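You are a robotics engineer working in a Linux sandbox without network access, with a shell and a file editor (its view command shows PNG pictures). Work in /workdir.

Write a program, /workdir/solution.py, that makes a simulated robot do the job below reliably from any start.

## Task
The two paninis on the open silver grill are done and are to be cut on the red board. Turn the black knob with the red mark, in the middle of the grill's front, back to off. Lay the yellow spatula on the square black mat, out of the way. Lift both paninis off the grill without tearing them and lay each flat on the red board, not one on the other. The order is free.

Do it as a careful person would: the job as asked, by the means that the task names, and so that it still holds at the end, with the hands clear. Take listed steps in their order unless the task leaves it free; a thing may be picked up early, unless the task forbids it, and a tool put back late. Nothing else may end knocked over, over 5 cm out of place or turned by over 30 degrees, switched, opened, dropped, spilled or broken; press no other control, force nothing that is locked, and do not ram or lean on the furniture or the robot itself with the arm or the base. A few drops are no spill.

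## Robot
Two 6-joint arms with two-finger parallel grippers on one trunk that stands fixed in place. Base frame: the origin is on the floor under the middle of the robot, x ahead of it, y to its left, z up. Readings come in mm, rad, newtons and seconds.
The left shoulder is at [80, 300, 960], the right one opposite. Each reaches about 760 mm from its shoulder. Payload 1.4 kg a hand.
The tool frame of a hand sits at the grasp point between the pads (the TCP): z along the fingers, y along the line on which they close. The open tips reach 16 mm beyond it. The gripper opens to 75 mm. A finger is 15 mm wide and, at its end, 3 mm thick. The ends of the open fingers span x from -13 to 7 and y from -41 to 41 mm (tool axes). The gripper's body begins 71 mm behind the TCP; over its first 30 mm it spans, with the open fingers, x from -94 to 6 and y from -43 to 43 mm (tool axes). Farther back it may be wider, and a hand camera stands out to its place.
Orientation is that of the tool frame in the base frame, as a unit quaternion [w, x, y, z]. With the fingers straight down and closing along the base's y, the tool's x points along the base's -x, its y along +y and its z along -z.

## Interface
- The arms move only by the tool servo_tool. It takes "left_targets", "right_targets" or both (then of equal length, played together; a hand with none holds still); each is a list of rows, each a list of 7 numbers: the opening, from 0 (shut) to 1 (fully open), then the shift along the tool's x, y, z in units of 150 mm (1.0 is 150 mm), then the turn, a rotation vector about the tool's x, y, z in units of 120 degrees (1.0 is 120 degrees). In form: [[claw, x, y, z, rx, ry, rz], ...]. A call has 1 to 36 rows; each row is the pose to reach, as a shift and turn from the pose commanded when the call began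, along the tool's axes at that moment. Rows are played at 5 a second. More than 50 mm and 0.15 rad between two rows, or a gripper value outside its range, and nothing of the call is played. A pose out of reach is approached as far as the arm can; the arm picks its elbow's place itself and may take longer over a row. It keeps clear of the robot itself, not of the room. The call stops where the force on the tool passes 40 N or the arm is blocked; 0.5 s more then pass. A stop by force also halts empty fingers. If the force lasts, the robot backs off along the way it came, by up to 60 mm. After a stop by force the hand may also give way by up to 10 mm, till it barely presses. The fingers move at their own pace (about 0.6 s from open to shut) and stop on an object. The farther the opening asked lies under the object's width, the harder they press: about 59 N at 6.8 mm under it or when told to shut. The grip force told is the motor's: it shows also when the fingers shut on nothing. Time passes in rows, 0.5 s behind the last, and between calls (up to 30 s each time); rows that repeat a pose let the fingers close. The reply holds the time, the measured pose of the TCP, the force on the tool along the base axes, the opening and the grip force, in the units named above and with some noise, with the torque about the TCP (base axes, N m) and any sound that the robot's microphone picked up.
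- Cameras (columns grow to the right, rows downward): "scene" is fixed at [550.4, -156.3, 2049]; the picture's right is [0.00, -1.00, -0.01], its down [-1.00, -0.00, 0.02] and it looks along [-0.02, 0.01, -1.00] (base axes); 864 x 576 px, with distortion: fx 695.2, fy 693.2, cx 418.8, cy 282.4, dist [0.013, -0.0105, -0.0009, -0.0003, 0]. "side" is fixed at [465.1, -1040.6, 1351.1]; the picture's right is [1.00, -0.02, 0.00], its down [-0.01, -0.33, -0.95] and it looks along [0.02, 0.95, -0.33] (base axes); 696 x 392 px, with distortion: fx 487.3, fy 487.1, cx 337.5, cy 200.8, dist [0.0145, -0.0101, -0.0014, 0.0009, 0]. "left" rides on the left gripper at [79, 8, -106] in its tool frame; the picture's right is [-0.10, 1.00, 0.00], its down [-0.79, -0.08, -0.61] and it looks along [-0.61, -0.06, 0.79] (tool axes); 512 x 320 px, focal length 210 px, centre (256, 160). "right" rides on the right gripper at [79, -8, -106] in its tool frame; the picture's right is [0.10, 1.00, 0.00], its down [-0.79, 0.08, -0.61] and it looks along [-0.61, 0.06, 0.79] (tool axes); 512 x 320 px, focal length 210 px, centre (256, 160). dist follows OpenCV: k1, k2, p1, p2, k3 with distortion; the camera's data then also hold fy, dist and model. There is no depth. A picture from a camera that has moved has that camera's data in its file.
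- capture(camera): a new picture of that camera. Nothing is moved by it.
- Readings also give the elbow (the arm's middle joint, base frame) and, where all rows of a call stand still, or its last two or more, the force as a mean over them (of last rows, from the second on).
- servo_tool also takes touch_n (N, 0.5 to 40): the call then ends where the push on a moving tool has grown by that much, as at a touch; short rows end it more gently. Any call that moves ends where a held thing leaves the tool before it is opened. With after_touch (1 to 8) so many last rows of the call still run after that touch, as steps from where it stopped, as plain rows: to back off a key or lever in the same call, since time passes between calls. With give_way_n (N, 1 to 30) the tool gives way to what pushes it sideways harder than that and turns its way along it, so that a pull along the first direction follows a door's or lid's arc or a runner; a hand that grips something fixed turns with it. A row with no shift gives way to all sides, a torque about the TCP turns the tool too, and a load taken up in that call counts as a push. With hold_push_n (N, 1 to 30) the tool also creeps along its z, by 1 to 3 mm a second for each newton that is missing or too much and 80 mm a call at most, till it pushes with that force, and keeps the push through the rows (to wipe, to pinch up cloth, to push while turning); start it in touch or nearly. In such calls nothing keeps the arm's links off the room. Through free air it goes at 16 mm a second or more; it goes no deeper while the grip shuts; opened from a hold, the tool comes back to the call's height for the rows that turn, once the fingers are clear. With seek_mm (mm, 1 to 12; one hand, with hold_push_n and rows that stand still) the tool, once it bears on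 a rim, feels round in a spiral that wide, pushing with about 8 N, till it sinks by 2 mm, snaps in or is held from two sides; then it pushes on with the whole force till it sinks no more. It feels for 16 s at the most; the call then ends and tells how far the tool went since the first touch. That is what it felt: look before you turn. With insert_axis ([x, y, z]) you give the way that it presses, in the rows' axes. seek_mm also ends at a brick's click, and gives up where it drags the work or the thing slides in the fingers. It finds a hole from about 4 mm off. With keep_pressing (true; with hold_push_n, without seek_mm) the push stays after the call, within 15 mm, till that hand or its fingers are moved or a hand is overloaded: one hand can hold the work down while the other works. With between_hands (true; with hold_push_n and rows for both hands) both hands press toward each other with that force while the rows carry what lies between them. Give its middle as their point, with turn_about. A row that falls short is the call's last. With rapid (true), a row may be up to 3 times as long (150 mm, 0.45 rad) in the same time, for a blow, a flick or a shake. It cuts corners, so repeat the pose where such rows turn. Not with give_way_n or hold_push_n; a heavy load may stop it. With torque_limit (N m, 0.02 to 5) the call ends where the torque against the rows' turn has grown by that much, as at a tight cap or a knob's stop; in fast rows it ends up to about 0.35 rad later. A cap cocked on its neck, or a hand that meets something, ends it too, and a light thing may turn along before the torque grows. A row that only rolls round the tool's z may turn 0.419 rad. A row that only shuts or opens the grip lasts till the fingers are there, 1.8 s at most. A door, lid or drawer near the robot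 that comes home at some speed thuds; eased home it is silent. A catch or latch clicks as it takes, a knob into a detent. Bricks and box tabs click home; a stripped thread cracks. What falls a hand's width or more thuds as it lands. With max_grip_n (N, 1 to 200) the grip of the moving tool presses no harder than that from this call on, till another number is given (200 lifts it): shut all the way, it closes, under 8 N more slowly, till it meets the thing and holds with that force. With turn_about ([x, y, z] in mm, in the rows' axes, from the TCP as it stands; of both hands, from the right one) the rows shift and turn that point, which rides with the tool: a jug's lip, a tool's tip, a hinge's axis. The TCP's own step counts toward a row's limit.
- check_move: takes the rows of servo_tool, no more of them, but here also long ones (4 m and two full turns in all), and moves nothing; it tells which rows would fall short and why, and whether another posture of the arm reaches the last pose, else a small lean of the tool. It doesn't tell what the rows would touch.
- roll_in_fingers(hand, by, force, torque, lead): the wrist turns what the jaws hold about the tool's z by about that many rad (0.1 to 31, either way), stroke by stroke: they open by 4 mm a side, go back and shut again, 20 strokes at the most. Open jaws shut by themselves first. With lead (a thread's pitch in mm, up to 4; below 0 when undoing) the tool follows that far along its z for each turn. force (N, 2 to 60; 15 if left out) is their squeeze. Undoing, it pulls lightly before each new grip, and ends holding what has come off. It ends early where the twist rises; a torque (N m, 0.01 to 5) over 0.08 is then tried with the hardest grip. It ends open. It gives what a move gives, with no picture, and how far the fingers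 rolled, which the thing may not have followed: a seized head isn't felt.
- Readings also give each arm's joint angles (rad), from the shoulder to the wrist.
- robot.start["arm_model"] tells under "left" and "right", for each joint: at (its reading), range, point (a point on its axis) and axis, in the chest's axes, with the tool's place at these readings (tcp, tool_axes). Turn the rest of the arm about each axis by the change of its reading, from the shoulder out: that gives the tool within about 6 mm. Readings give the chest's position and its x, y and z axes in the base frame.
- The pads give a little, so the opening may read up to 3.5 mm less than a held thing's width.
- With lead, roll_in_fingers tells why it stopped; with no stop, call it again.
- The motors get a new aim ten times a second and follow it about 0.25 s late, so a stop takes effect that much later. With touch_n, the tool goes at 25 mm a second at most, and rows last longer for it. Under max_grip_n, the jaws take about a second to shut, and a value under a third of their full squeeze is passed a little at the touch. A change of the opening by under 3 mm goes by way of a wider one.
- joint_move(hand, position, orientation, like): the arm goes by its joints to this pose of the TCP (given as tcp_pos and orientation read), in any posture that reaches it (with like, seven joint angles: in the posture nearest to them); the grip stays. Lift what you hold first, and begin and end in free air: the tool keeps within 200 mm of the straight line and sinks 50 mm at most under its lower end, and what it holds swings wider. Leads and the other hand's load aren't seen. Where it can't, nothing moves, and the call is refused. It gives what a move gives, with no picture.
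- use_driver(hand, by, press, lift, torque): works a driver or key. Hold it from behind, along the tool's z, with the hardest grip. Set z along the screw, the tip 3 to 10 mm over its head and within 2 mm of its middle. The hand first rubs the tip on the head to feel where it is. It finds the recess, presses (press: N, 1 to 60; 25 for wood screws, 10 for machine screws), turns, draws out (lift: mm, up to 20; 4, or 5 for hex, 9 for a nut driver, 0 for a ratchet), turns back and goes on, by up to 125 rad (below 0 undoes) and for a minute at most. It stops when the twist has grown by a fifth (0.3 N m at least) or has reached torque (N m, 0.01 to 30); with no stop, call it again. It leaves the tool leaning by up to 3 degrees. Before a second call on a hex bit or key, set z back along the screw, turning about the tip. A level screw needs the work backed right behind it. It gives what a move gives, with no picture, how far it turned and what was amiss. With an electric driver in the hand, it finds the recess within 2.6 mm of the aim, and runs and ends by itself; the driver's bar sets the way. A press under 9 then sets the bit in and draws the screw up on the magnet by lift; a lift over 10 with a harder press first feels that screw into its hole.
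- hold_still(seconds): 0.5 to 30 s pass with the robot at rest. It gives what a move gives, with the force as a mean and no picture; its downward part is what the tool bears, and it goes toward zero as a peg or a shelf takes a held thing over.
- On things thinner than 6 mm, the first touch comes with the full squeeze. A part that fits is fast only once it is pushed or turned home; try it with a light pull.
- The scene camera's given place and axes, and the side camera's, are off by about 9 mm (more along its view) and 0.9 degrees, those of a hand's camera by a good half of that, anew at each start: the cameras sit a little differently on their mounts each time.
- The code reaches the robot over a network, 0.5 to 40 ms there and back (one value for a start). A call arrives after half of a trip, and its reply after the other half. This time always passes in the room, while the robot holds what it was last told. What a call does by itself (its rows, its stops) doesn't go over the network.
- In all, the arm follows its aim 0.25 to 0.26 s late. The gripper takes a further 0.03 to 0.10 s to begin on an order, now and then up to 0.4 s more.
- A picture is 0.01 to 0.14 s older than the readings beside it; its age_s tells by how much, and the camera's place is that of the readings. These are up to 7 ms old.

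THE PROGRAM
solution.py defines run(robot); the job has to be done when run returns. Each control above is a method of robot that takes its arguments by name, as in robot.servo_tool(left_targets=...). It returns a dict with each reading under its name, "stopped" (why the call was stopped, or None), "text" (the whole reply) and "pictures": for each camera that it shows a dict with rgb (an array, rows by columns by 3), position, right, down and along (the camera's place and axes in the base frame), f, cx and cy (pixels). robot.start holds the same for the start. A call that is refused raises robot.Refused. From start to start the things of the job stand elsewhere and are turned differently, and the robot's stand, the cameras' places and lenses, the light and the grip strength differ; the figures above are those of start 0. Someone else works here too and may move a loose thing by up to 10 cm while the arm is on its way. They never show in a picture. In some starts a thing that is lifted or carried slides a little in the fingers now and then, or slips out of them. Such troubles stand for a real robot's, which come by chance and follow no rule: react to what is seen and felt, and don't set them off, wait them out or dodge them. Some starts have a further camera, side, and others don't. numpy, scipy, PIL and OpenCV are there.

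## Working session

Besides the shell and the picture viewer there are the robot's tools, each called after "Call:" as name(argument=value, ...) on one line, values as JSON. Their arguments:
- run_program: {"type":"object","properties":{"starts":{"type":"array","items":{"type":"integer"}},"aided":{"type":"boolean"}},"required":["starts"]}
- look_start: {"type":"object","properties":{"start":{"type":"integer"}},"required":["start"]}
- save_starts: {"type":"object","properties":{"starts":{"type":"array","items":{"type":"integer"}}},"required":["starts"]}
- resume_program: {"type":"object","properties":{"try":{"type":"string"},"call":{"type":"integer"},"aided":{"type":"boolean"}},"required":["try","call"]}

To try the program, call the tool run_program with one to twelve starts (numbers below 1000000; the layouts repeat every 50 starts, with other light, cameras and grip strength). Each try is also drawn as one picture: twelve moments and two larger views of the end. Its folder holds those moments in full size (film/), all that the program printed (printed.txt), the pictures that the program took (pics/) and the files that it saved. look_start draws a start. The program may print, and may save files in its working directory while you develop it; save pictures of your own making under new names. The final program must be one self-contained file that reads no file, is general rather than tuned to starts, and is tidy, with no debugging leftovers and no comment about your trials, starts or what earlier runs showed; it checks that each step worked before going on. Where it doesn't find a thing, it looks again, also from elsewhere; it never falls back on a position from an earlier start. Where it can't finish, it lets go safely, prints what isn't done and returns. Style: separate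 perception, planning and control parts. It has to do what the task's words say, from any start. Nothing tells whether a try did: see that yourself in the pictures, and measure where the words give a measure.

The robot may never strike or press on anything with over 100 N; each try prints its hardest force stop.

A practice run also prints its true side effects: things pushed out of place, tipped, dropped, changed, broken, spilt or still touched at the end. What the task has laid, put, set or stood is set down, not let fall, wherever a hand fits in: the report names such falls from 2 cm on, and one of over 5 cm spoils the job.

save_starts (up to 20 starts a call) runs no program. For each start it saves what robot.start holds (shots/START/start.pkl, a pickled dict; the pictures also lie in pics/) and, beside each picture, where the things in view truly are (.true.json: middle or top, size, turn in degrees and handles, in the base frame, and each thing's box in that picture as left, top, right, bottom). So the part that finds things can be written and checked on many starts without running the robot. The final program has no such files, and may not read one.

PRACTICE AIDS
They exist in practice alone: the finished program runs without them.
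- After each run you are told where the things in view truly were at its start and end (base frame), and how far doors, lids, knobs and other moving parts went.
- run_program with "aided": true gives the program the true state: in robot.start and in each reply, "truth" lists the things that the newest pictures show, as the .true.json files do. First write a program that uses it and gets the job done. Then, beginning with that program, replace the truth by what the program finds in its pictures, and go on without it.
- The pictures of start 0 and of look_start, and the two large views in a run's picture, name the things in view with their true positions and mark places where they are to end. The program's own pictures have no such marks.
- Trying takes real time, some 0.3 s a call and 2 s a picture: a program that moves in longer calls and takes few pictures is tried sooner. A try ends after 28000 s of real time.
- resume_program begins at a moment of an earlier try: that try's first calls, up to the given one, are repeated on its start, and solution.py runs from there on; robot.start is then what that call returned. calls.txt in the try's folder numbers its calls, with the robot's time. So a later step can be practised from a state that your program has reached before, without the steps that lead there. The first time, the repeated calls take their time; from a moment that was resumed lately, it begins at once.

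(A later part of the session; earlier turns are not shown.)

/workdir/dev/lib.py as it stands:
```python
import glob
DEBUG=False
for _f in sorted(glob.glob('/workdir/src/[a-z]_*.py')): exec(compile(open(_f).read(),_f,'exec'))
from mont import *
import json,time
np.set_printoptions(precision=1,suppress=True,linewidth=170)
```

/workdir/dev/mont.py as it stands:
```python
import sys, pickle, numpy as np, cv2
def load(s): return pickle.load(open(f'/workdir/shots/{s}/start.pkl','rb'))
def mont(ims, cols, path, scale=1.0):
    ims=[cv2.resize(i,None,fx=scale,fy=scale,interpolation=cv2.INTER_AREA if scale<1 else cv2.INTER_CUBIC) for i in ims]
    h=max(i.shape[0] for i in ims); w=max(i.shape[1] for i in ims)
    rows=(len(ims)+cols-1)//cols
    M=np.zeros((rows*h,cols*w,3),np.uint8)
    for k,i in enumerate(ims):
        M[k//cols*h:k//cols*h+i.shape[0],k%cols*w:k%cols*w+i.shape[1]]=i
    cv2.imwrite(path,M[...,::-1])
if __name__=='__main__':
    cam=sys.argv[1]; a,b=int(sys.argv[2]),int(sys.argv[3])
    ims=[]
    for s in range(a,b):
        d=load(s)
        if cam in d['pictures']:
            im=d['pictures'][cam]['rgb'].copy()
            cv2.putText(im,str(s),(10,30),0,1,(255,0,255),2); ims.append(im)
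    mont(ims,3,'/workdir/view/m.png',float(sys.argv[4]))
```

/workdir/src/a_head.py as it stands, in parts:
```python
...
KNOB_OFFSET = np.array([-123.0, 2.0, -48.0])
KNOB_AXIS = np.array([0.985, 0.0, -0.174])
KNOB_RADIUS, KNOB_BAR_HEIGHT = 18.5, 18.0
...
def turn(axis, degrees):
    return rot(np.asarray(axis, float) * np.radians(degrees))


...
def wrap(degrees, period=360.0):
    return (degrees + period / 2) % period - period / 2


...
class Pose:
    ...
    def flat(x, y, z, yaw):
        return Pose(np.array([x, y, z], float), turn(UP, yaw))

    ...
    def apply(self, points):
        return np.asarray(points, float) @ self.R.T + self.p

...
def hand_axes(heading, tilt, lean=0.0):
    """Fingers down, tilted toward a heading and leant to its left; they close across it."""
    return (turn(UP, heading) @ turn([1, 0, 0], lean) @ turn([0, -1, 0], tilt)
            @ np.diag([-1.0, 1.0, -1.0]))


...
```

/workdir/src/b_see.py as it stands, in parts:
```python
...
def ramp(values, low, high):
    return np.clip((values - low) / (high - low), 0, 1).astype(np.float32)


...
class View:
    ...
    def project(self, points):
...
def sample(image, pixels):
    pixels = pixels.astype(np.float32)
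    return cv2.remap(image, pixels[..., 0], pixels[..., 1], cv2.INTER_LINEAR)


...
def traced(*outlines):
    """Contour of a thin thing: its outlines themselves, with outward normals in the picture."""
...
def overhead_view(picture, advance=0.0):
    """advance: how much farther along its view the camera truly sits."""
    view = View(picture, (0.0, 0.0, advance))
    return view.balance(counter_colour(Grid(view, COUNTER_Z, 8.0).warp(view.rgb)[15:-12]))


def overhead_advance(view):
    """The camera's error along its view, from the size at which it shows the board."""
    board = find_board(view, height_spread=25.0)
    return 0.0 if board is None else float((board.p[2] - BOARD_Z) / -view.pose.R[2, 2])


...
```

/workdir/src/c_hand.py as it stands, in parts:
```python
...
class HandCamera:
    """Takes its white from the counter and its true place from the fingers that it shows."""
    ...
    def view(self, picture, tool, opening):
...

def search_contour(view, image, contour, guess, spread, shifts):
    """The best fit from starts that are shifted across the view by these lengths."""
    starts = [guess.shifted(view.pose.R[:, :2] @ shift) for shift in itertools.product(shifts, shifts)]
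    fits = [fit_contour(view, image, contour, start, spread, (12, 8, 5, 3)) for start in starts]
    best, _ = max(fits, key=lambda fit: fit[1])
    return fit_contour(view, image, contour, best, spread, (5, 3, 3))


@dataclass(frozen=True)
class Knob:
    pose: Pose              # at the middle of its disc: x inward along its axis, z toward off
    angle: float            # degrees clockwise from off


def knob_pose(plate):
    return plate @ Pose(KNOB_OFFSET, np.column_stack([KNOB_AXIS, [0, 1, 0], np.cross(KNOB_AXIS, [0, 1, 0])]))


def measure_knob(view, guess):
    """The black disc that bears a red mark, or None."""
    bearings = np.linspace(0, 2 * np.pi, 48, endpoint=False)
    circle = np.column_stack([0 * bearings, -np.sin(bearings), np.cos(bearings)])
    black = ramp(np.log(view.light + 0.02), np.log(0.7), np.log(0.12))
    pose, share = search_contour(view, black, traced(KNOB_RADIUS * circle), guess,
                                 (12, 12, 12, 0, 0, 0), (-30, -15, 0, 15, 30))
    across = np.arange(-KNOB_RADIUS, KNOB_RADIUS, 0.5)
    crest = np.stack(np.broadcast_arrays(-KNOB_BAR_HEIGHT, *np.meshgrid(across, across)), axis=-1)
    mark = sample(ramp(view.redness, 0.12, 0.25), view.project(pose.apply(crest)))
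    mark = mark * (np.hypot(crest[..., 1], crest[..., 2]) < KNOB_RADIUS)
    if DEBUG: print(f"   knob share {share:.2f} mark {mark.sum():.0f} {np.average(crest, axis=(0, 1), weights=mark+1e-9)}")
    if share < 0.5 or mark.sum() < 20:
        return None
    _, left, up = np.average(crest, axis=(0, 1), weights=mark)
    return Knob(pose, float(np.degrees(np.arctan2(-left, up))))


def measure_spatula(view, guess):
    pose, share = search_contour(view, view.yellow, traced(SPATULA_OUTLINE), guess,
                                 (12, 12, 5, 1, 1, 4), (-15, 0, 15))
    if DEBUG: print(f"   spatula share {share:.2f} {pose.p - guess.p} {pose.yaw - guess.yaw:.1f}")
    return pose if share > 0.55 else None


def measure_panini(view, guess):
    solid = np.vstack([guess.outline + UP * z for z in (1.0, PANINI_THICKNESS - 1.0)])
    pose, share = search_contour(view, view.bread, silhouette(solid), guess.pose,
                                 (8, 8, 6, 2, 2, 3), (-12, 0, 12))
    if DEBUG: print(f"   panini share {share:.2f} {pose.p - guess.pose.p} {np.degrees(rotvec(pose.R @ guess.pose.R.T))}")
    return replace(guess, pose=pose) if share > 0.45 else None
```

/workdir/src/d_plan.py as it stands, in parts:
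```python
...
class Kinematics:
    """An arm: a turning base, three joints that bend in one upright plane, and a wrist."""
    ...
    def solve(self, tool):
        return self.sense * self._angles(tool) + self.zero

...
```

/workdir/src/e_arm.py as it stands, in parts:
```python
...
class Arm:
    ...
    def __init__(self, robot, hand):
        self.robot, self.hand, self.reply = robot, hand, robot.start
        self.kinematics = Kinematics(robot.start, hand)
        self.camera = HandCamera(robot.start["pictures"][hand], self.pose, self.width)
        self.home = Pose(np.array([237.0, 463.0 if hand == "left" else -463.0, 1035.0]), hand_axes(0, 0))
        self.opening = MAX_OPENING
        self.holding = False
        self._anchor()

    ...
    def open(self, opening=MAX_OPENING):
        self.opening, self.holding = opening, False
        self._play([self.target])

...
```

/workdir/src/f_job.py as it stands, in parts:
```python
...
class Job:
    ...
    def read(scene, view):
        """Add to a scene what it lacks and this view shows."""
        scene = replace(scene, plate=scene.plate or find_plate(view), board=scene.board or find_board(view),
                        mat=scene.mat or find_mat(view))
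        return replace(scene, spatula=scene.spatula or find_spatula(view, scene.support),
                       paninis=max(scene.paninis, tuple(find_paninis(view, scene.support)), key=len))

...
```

View /workdir/view/m.png

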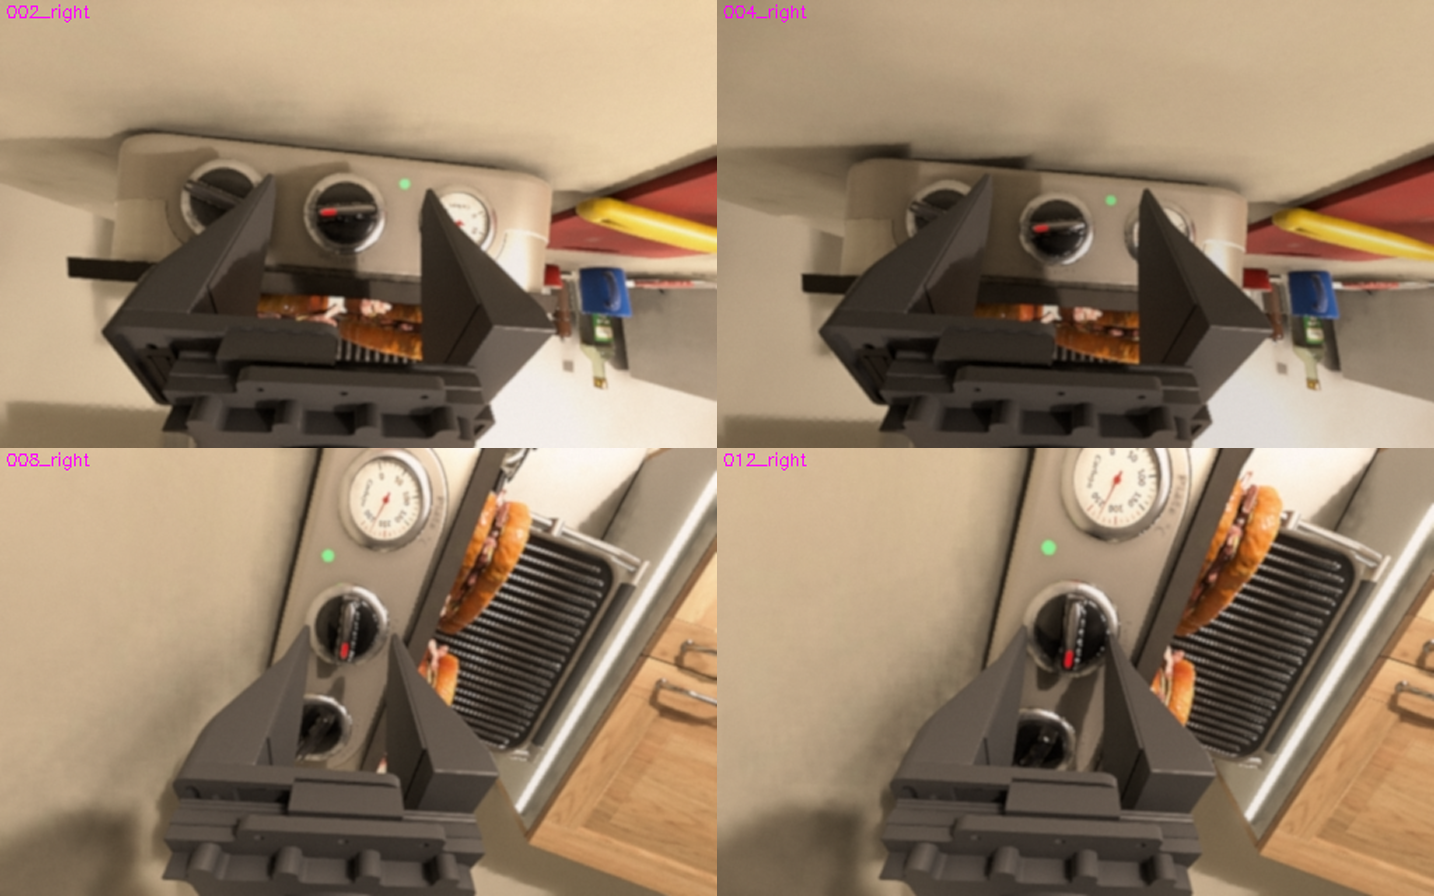

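```bash
cd /workdir/dev; cat > w.py <<'E'
import sys,glob; from mont import *
# w.py run cols scale cNN[:crop]...
ims=[]
for run in sys.argv[1].split('+'):
  run=glob.glob(f'/workdir/runs/{run}')[0]
  for n in sys.argv[4:]:
    crop=None
    if ':' in n: n,c=n.split(':'); crop=[int(v) for v in c.split(',')]
    for f in sorted(glob.glob(f'{run}/{n}*.pkl')):
        im=list(pickle.load(open(f,'rb'))['pictures'].values())[0]['rgb'].copy()
        if crop: im=im[crop[1]:crop[3],crop[0]:crop[2]]
        k=512/im.shape[1]; im=cv2.resize(im,None,fx=k,fy=k,interpolation=cv2.INTER_CUBIC if k>1 else cv2.INTER_AREA)
        cv2.putText(im,run.split('_start')[-1]+' '+f.split('/')[-1][:-4],(4,12),0,0.4,(255,0,255),1); ims.append(im)
mont(ims,int(sys.argv[2]),'/workdir/view/m.png',float(sys.argv[3]))
E
python3 w.py 007_start1 3 1.0 c02:160,90,340,220 c04:160,90,340,220 c05:160,90,340,220 c06:160,90,340,220 c08 c09 c11 c12 c14 c15 c17 c18
```

```text
(no output)
```

View /workdir/view/m.png

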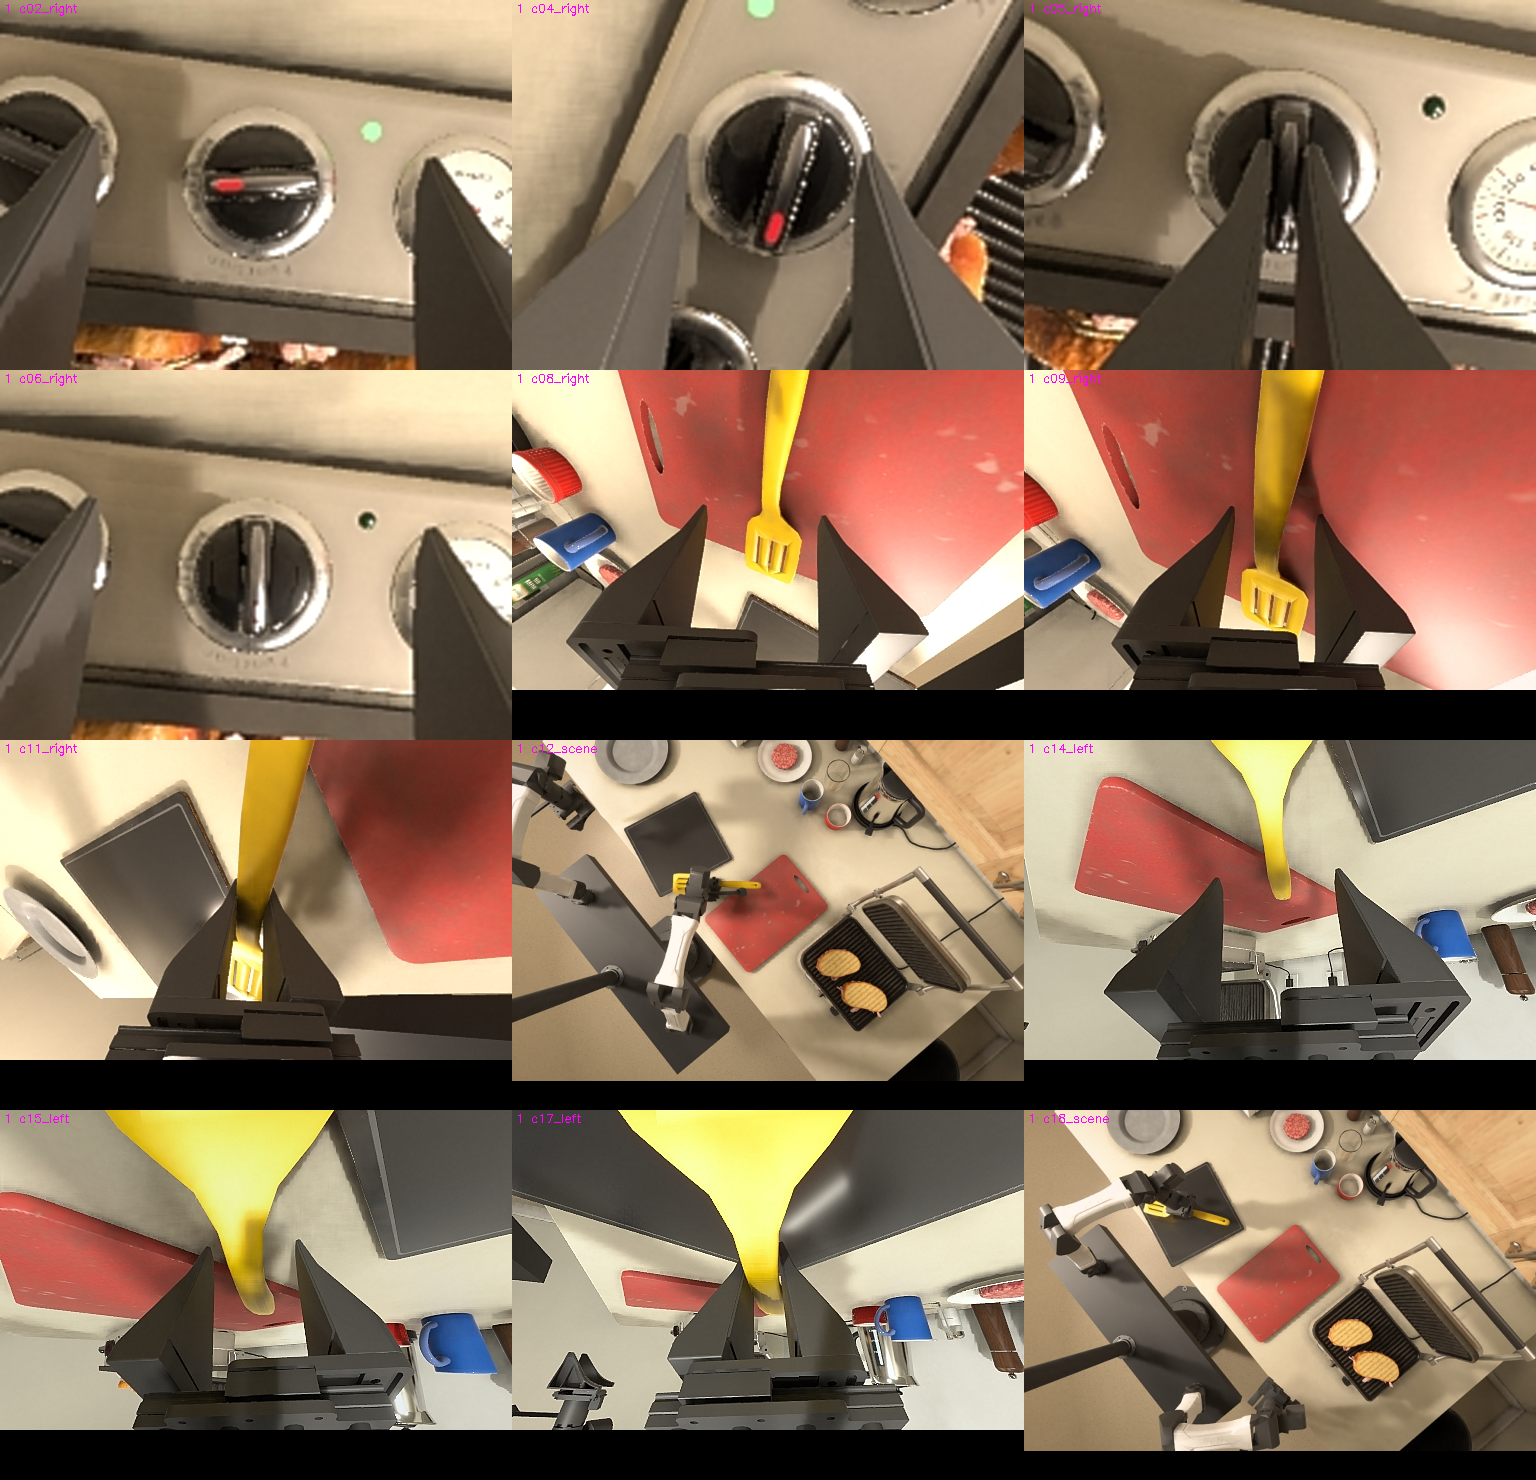

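```bash
cd /workdir && python3 - <<'E'
s=open('src/c_hand.py').read()
old=s[s.index('@dataclass(frozen=True)\nclass Knob'):s.index('def measure_spatula')]
new='''@dataclass(frozen=True)
class Knob:
    pose: Pose              # at the middle of its disc: x inward along its axis, z toward off
    angle: float            # degrees clockwise from off
    lit: bool               # its red mark glows while the grill is on


def knob_pose(plate):
    return plate @ Pose(KNOB_OFFSET, np.column_stack([KNOB_AXIS, [0, 1, 0], np.cross(KNOB_AXIS, [0, 1, 0])]))


def panel_patch(view, image, knob, height):
    """A map as seen on a plane in front of the knob's disc, with the places left and up of it."""
    left, up = np.meshgrid(*[np.arange(-50, 50, 0.5)] * 2)
    pixels = view.project(knob.apply(np.stack([np.full_like(up, -height), left, up], axis=-1)))
    clear = cv2.erode(sample(view.visible, pixels), np.ones((9, 9), np.uint8)) > 0.9
    return sample(image, pixels), clear, left, up


def edge_direction(patch, region):
    """The main direction of a patch's edges, in degrees clockwise from up."""
    to_up, to_left = np.gradient(cv2.GaussianBlur(patch, (0, 0), 1.5))
    return np.degrees(np.angle(((to_left + 1j * to_up)[region] ** 2).sum())) / 2


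def measure_knob(view, guess, shifts=(0,)):
    """The black disc near a guess, preferring one that bears a red mark; or None."""
    bearings = np.linspace(0, 2 * np.pi, 48, endpoint=False)
    rim = traced(KNOB_RADIUS * np.column_stack([0 * bearings, np.sin(bearings), np.cos(bearings)]))
    shade = np.log(view.light + 0.05)

    def glows(pose):
        mark, _, left, up = panel_patch(view, ramp(view.redness, 0.12, 0.25), pose, KNOB_BAR_HEIGHT)
        return mark[np.hypot(left, up) < KNOB_RADIUS].sum() > 20

    pose, share = search_contour(view, ramp(shade, -0.3, -1.9), rim, guess, (12, 12, 12, 0, 0, 0), shifts, glows)
    if DEBUG: print(f"   knob share {share:.2f} {pose.p}", end=" ")
    if share < 0.5:
        return None
    patch, clear, left, up = panel_patch(view, shade, pose, 0.0)
    casing = wrap(edge_direction(patch, clear & (np.abs(up) > 29) & (np.abs(left) < 35)) - 90, 180)
    pose = pose @ Pose(np.zeros(3), turn([1, 0, 0], np.clip(casing, -8, 8)))
    patch, clear, left, up = panel_patch(view, shade, pose, 0.7 * KNOB_BAR_HEIGHT)
    angle = wrap(edge_direction(patch, clear & (np.hypot(left, up) < 10)) - 45, 180) + 45
    if DEBUG: print(f"casing {casing:.1f} angle {angle:.1f} lit {glows(pose)}")
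    return Knob(pose, angle, glows(pose))


'''
s=s.replace(old,new)
s=s.replace('''def search_contour(view, image, contour, guess, spread, shifts):''','''def search_contour(view, image, contour, guess, spread, shifts, favoured=lambda pose: False):''')
s=s.replace("best, _ = max(fits, key=lambda fit: fit[1])","best, _ = max(fits, key=lambda fit: fit[1] + 0.3 * favoured(fit[0]))")
open('src/c_hand.py','w').write(s)
E
cd dev && cat >> lib.py <<'E'
def quat(q): return Rotation.from_quat([q[1],q[2],q[3],q[0]]).as_matrix()
def tcp(d,h): return Pose(np.array(d[h+'_tcp_pos'],float),quat(d[h+'_orientation']))
class Run:
    def __init__(s,path):
        s.path=path; s.start=d=pickle.load(open(path+'/start.pkl','rb'))
        s.cam={h:HandCamera(d['pictures'][h],tcp(d,h),d[h+'_gripper_width']) for h in ('left','right')}
        s.files=sorted(glob.glob(path+'/c[0-9][0-9]_*.pkl'))
        s.adv=overhead_advance(overhead_view(d['pictures']['scene']))
    def get(s,n):
        f=[f for f in s.files if f'/c{n:02d}_' in f][0]; r=pickle.load(open(f,'rb')); h=list(r['pictures'])[0]; d=r['reading']
        v=overhead_view(r['pictures'][h],s.adv) if h=='scene' else s.cam[h].view(r['pictures'][h],tcp(d,h),d[h+'_gripper_width'])
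        return v,r
def things(r,name): return [t for t in r.get('truth',[]) if t['name']==name and 'centre' in t]
E
cat > t6.py <<'E'
exec(open('lib.py').read())
DEBUG=True
for path,ns in (('007_start0',(1,2,3,4)),('007_start1',(1,2,3,4,6))):
    R=Run('../runs/'+path); print(R.cam['right'].mount_shift,R.cam['left'].mount_shift)
    for n in ns:
        v,r=R.get(n); k=things(r,'function dial')[0]; print(k['now'],end=' ')
        t=time.time(); measure_knob(v,knob_pose(Pose.flat(644+15,-520-22,1004,0)),(-30,-15,0,15,30))
print(time.time()-t)
k=Kinematics(R.start,'right'); print(np.round(k.solve(Pose(np.array([280,-490,1060.]),hand_axes(-10,20))),2).tolist(),k.low,k.high)
E
python3 t6.py
```

```text
[ 4.5  4.3 -0.6] [ 5.2 -4.1  8.8]
80.5    knob share 0.94 [ 520.5 -522.7  962.3] casing 5.3 angle 78.4 lit True
80.5    knob share 0.83 [ 518.4 -526.6  963.7] casing 2.3 angle 79.2 lit True
80.5    knob share 0.83 [ 516.3 -523.8  962.5] casing 0.5 angle 80.1 lit True
80.5    knob share 0.86 [ 512.7 -522.4  963.9] casing 0.3 angle 79.8 lit True
[ 3.3 -2.4  4.8] [0. 0. 0.]
80.5    knob share 0.92 [ 520.  -509.1  946.4] casing 1.9 angle 82.9 lit True
80.5    knob share 0.90 [ 520.4 -509.6  945.8] casing 2.3 angle 82.2 lit True
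80.5    knob share 0.94 [ 524.8 -513.5  948.1] casing 2.7 angle 82.3 lit True
80.5    knob share 0.85 [ 526.9 -512.1  949.1] casing 2.8 angle 81.4 lit True
-4.1    knob share 0.90 [ 518.8 -509.7  946.2] casing 2.2 angle -7.1 lit False
0.1494002342224121
[-0.74, -0.02, 1.51, 1.35, 1.39, -0.54] [-2.6 -1.5  0.6 -1.5  0.  -2.1] [3.  2.1 3.1 1.5 3.1 2.1]
```

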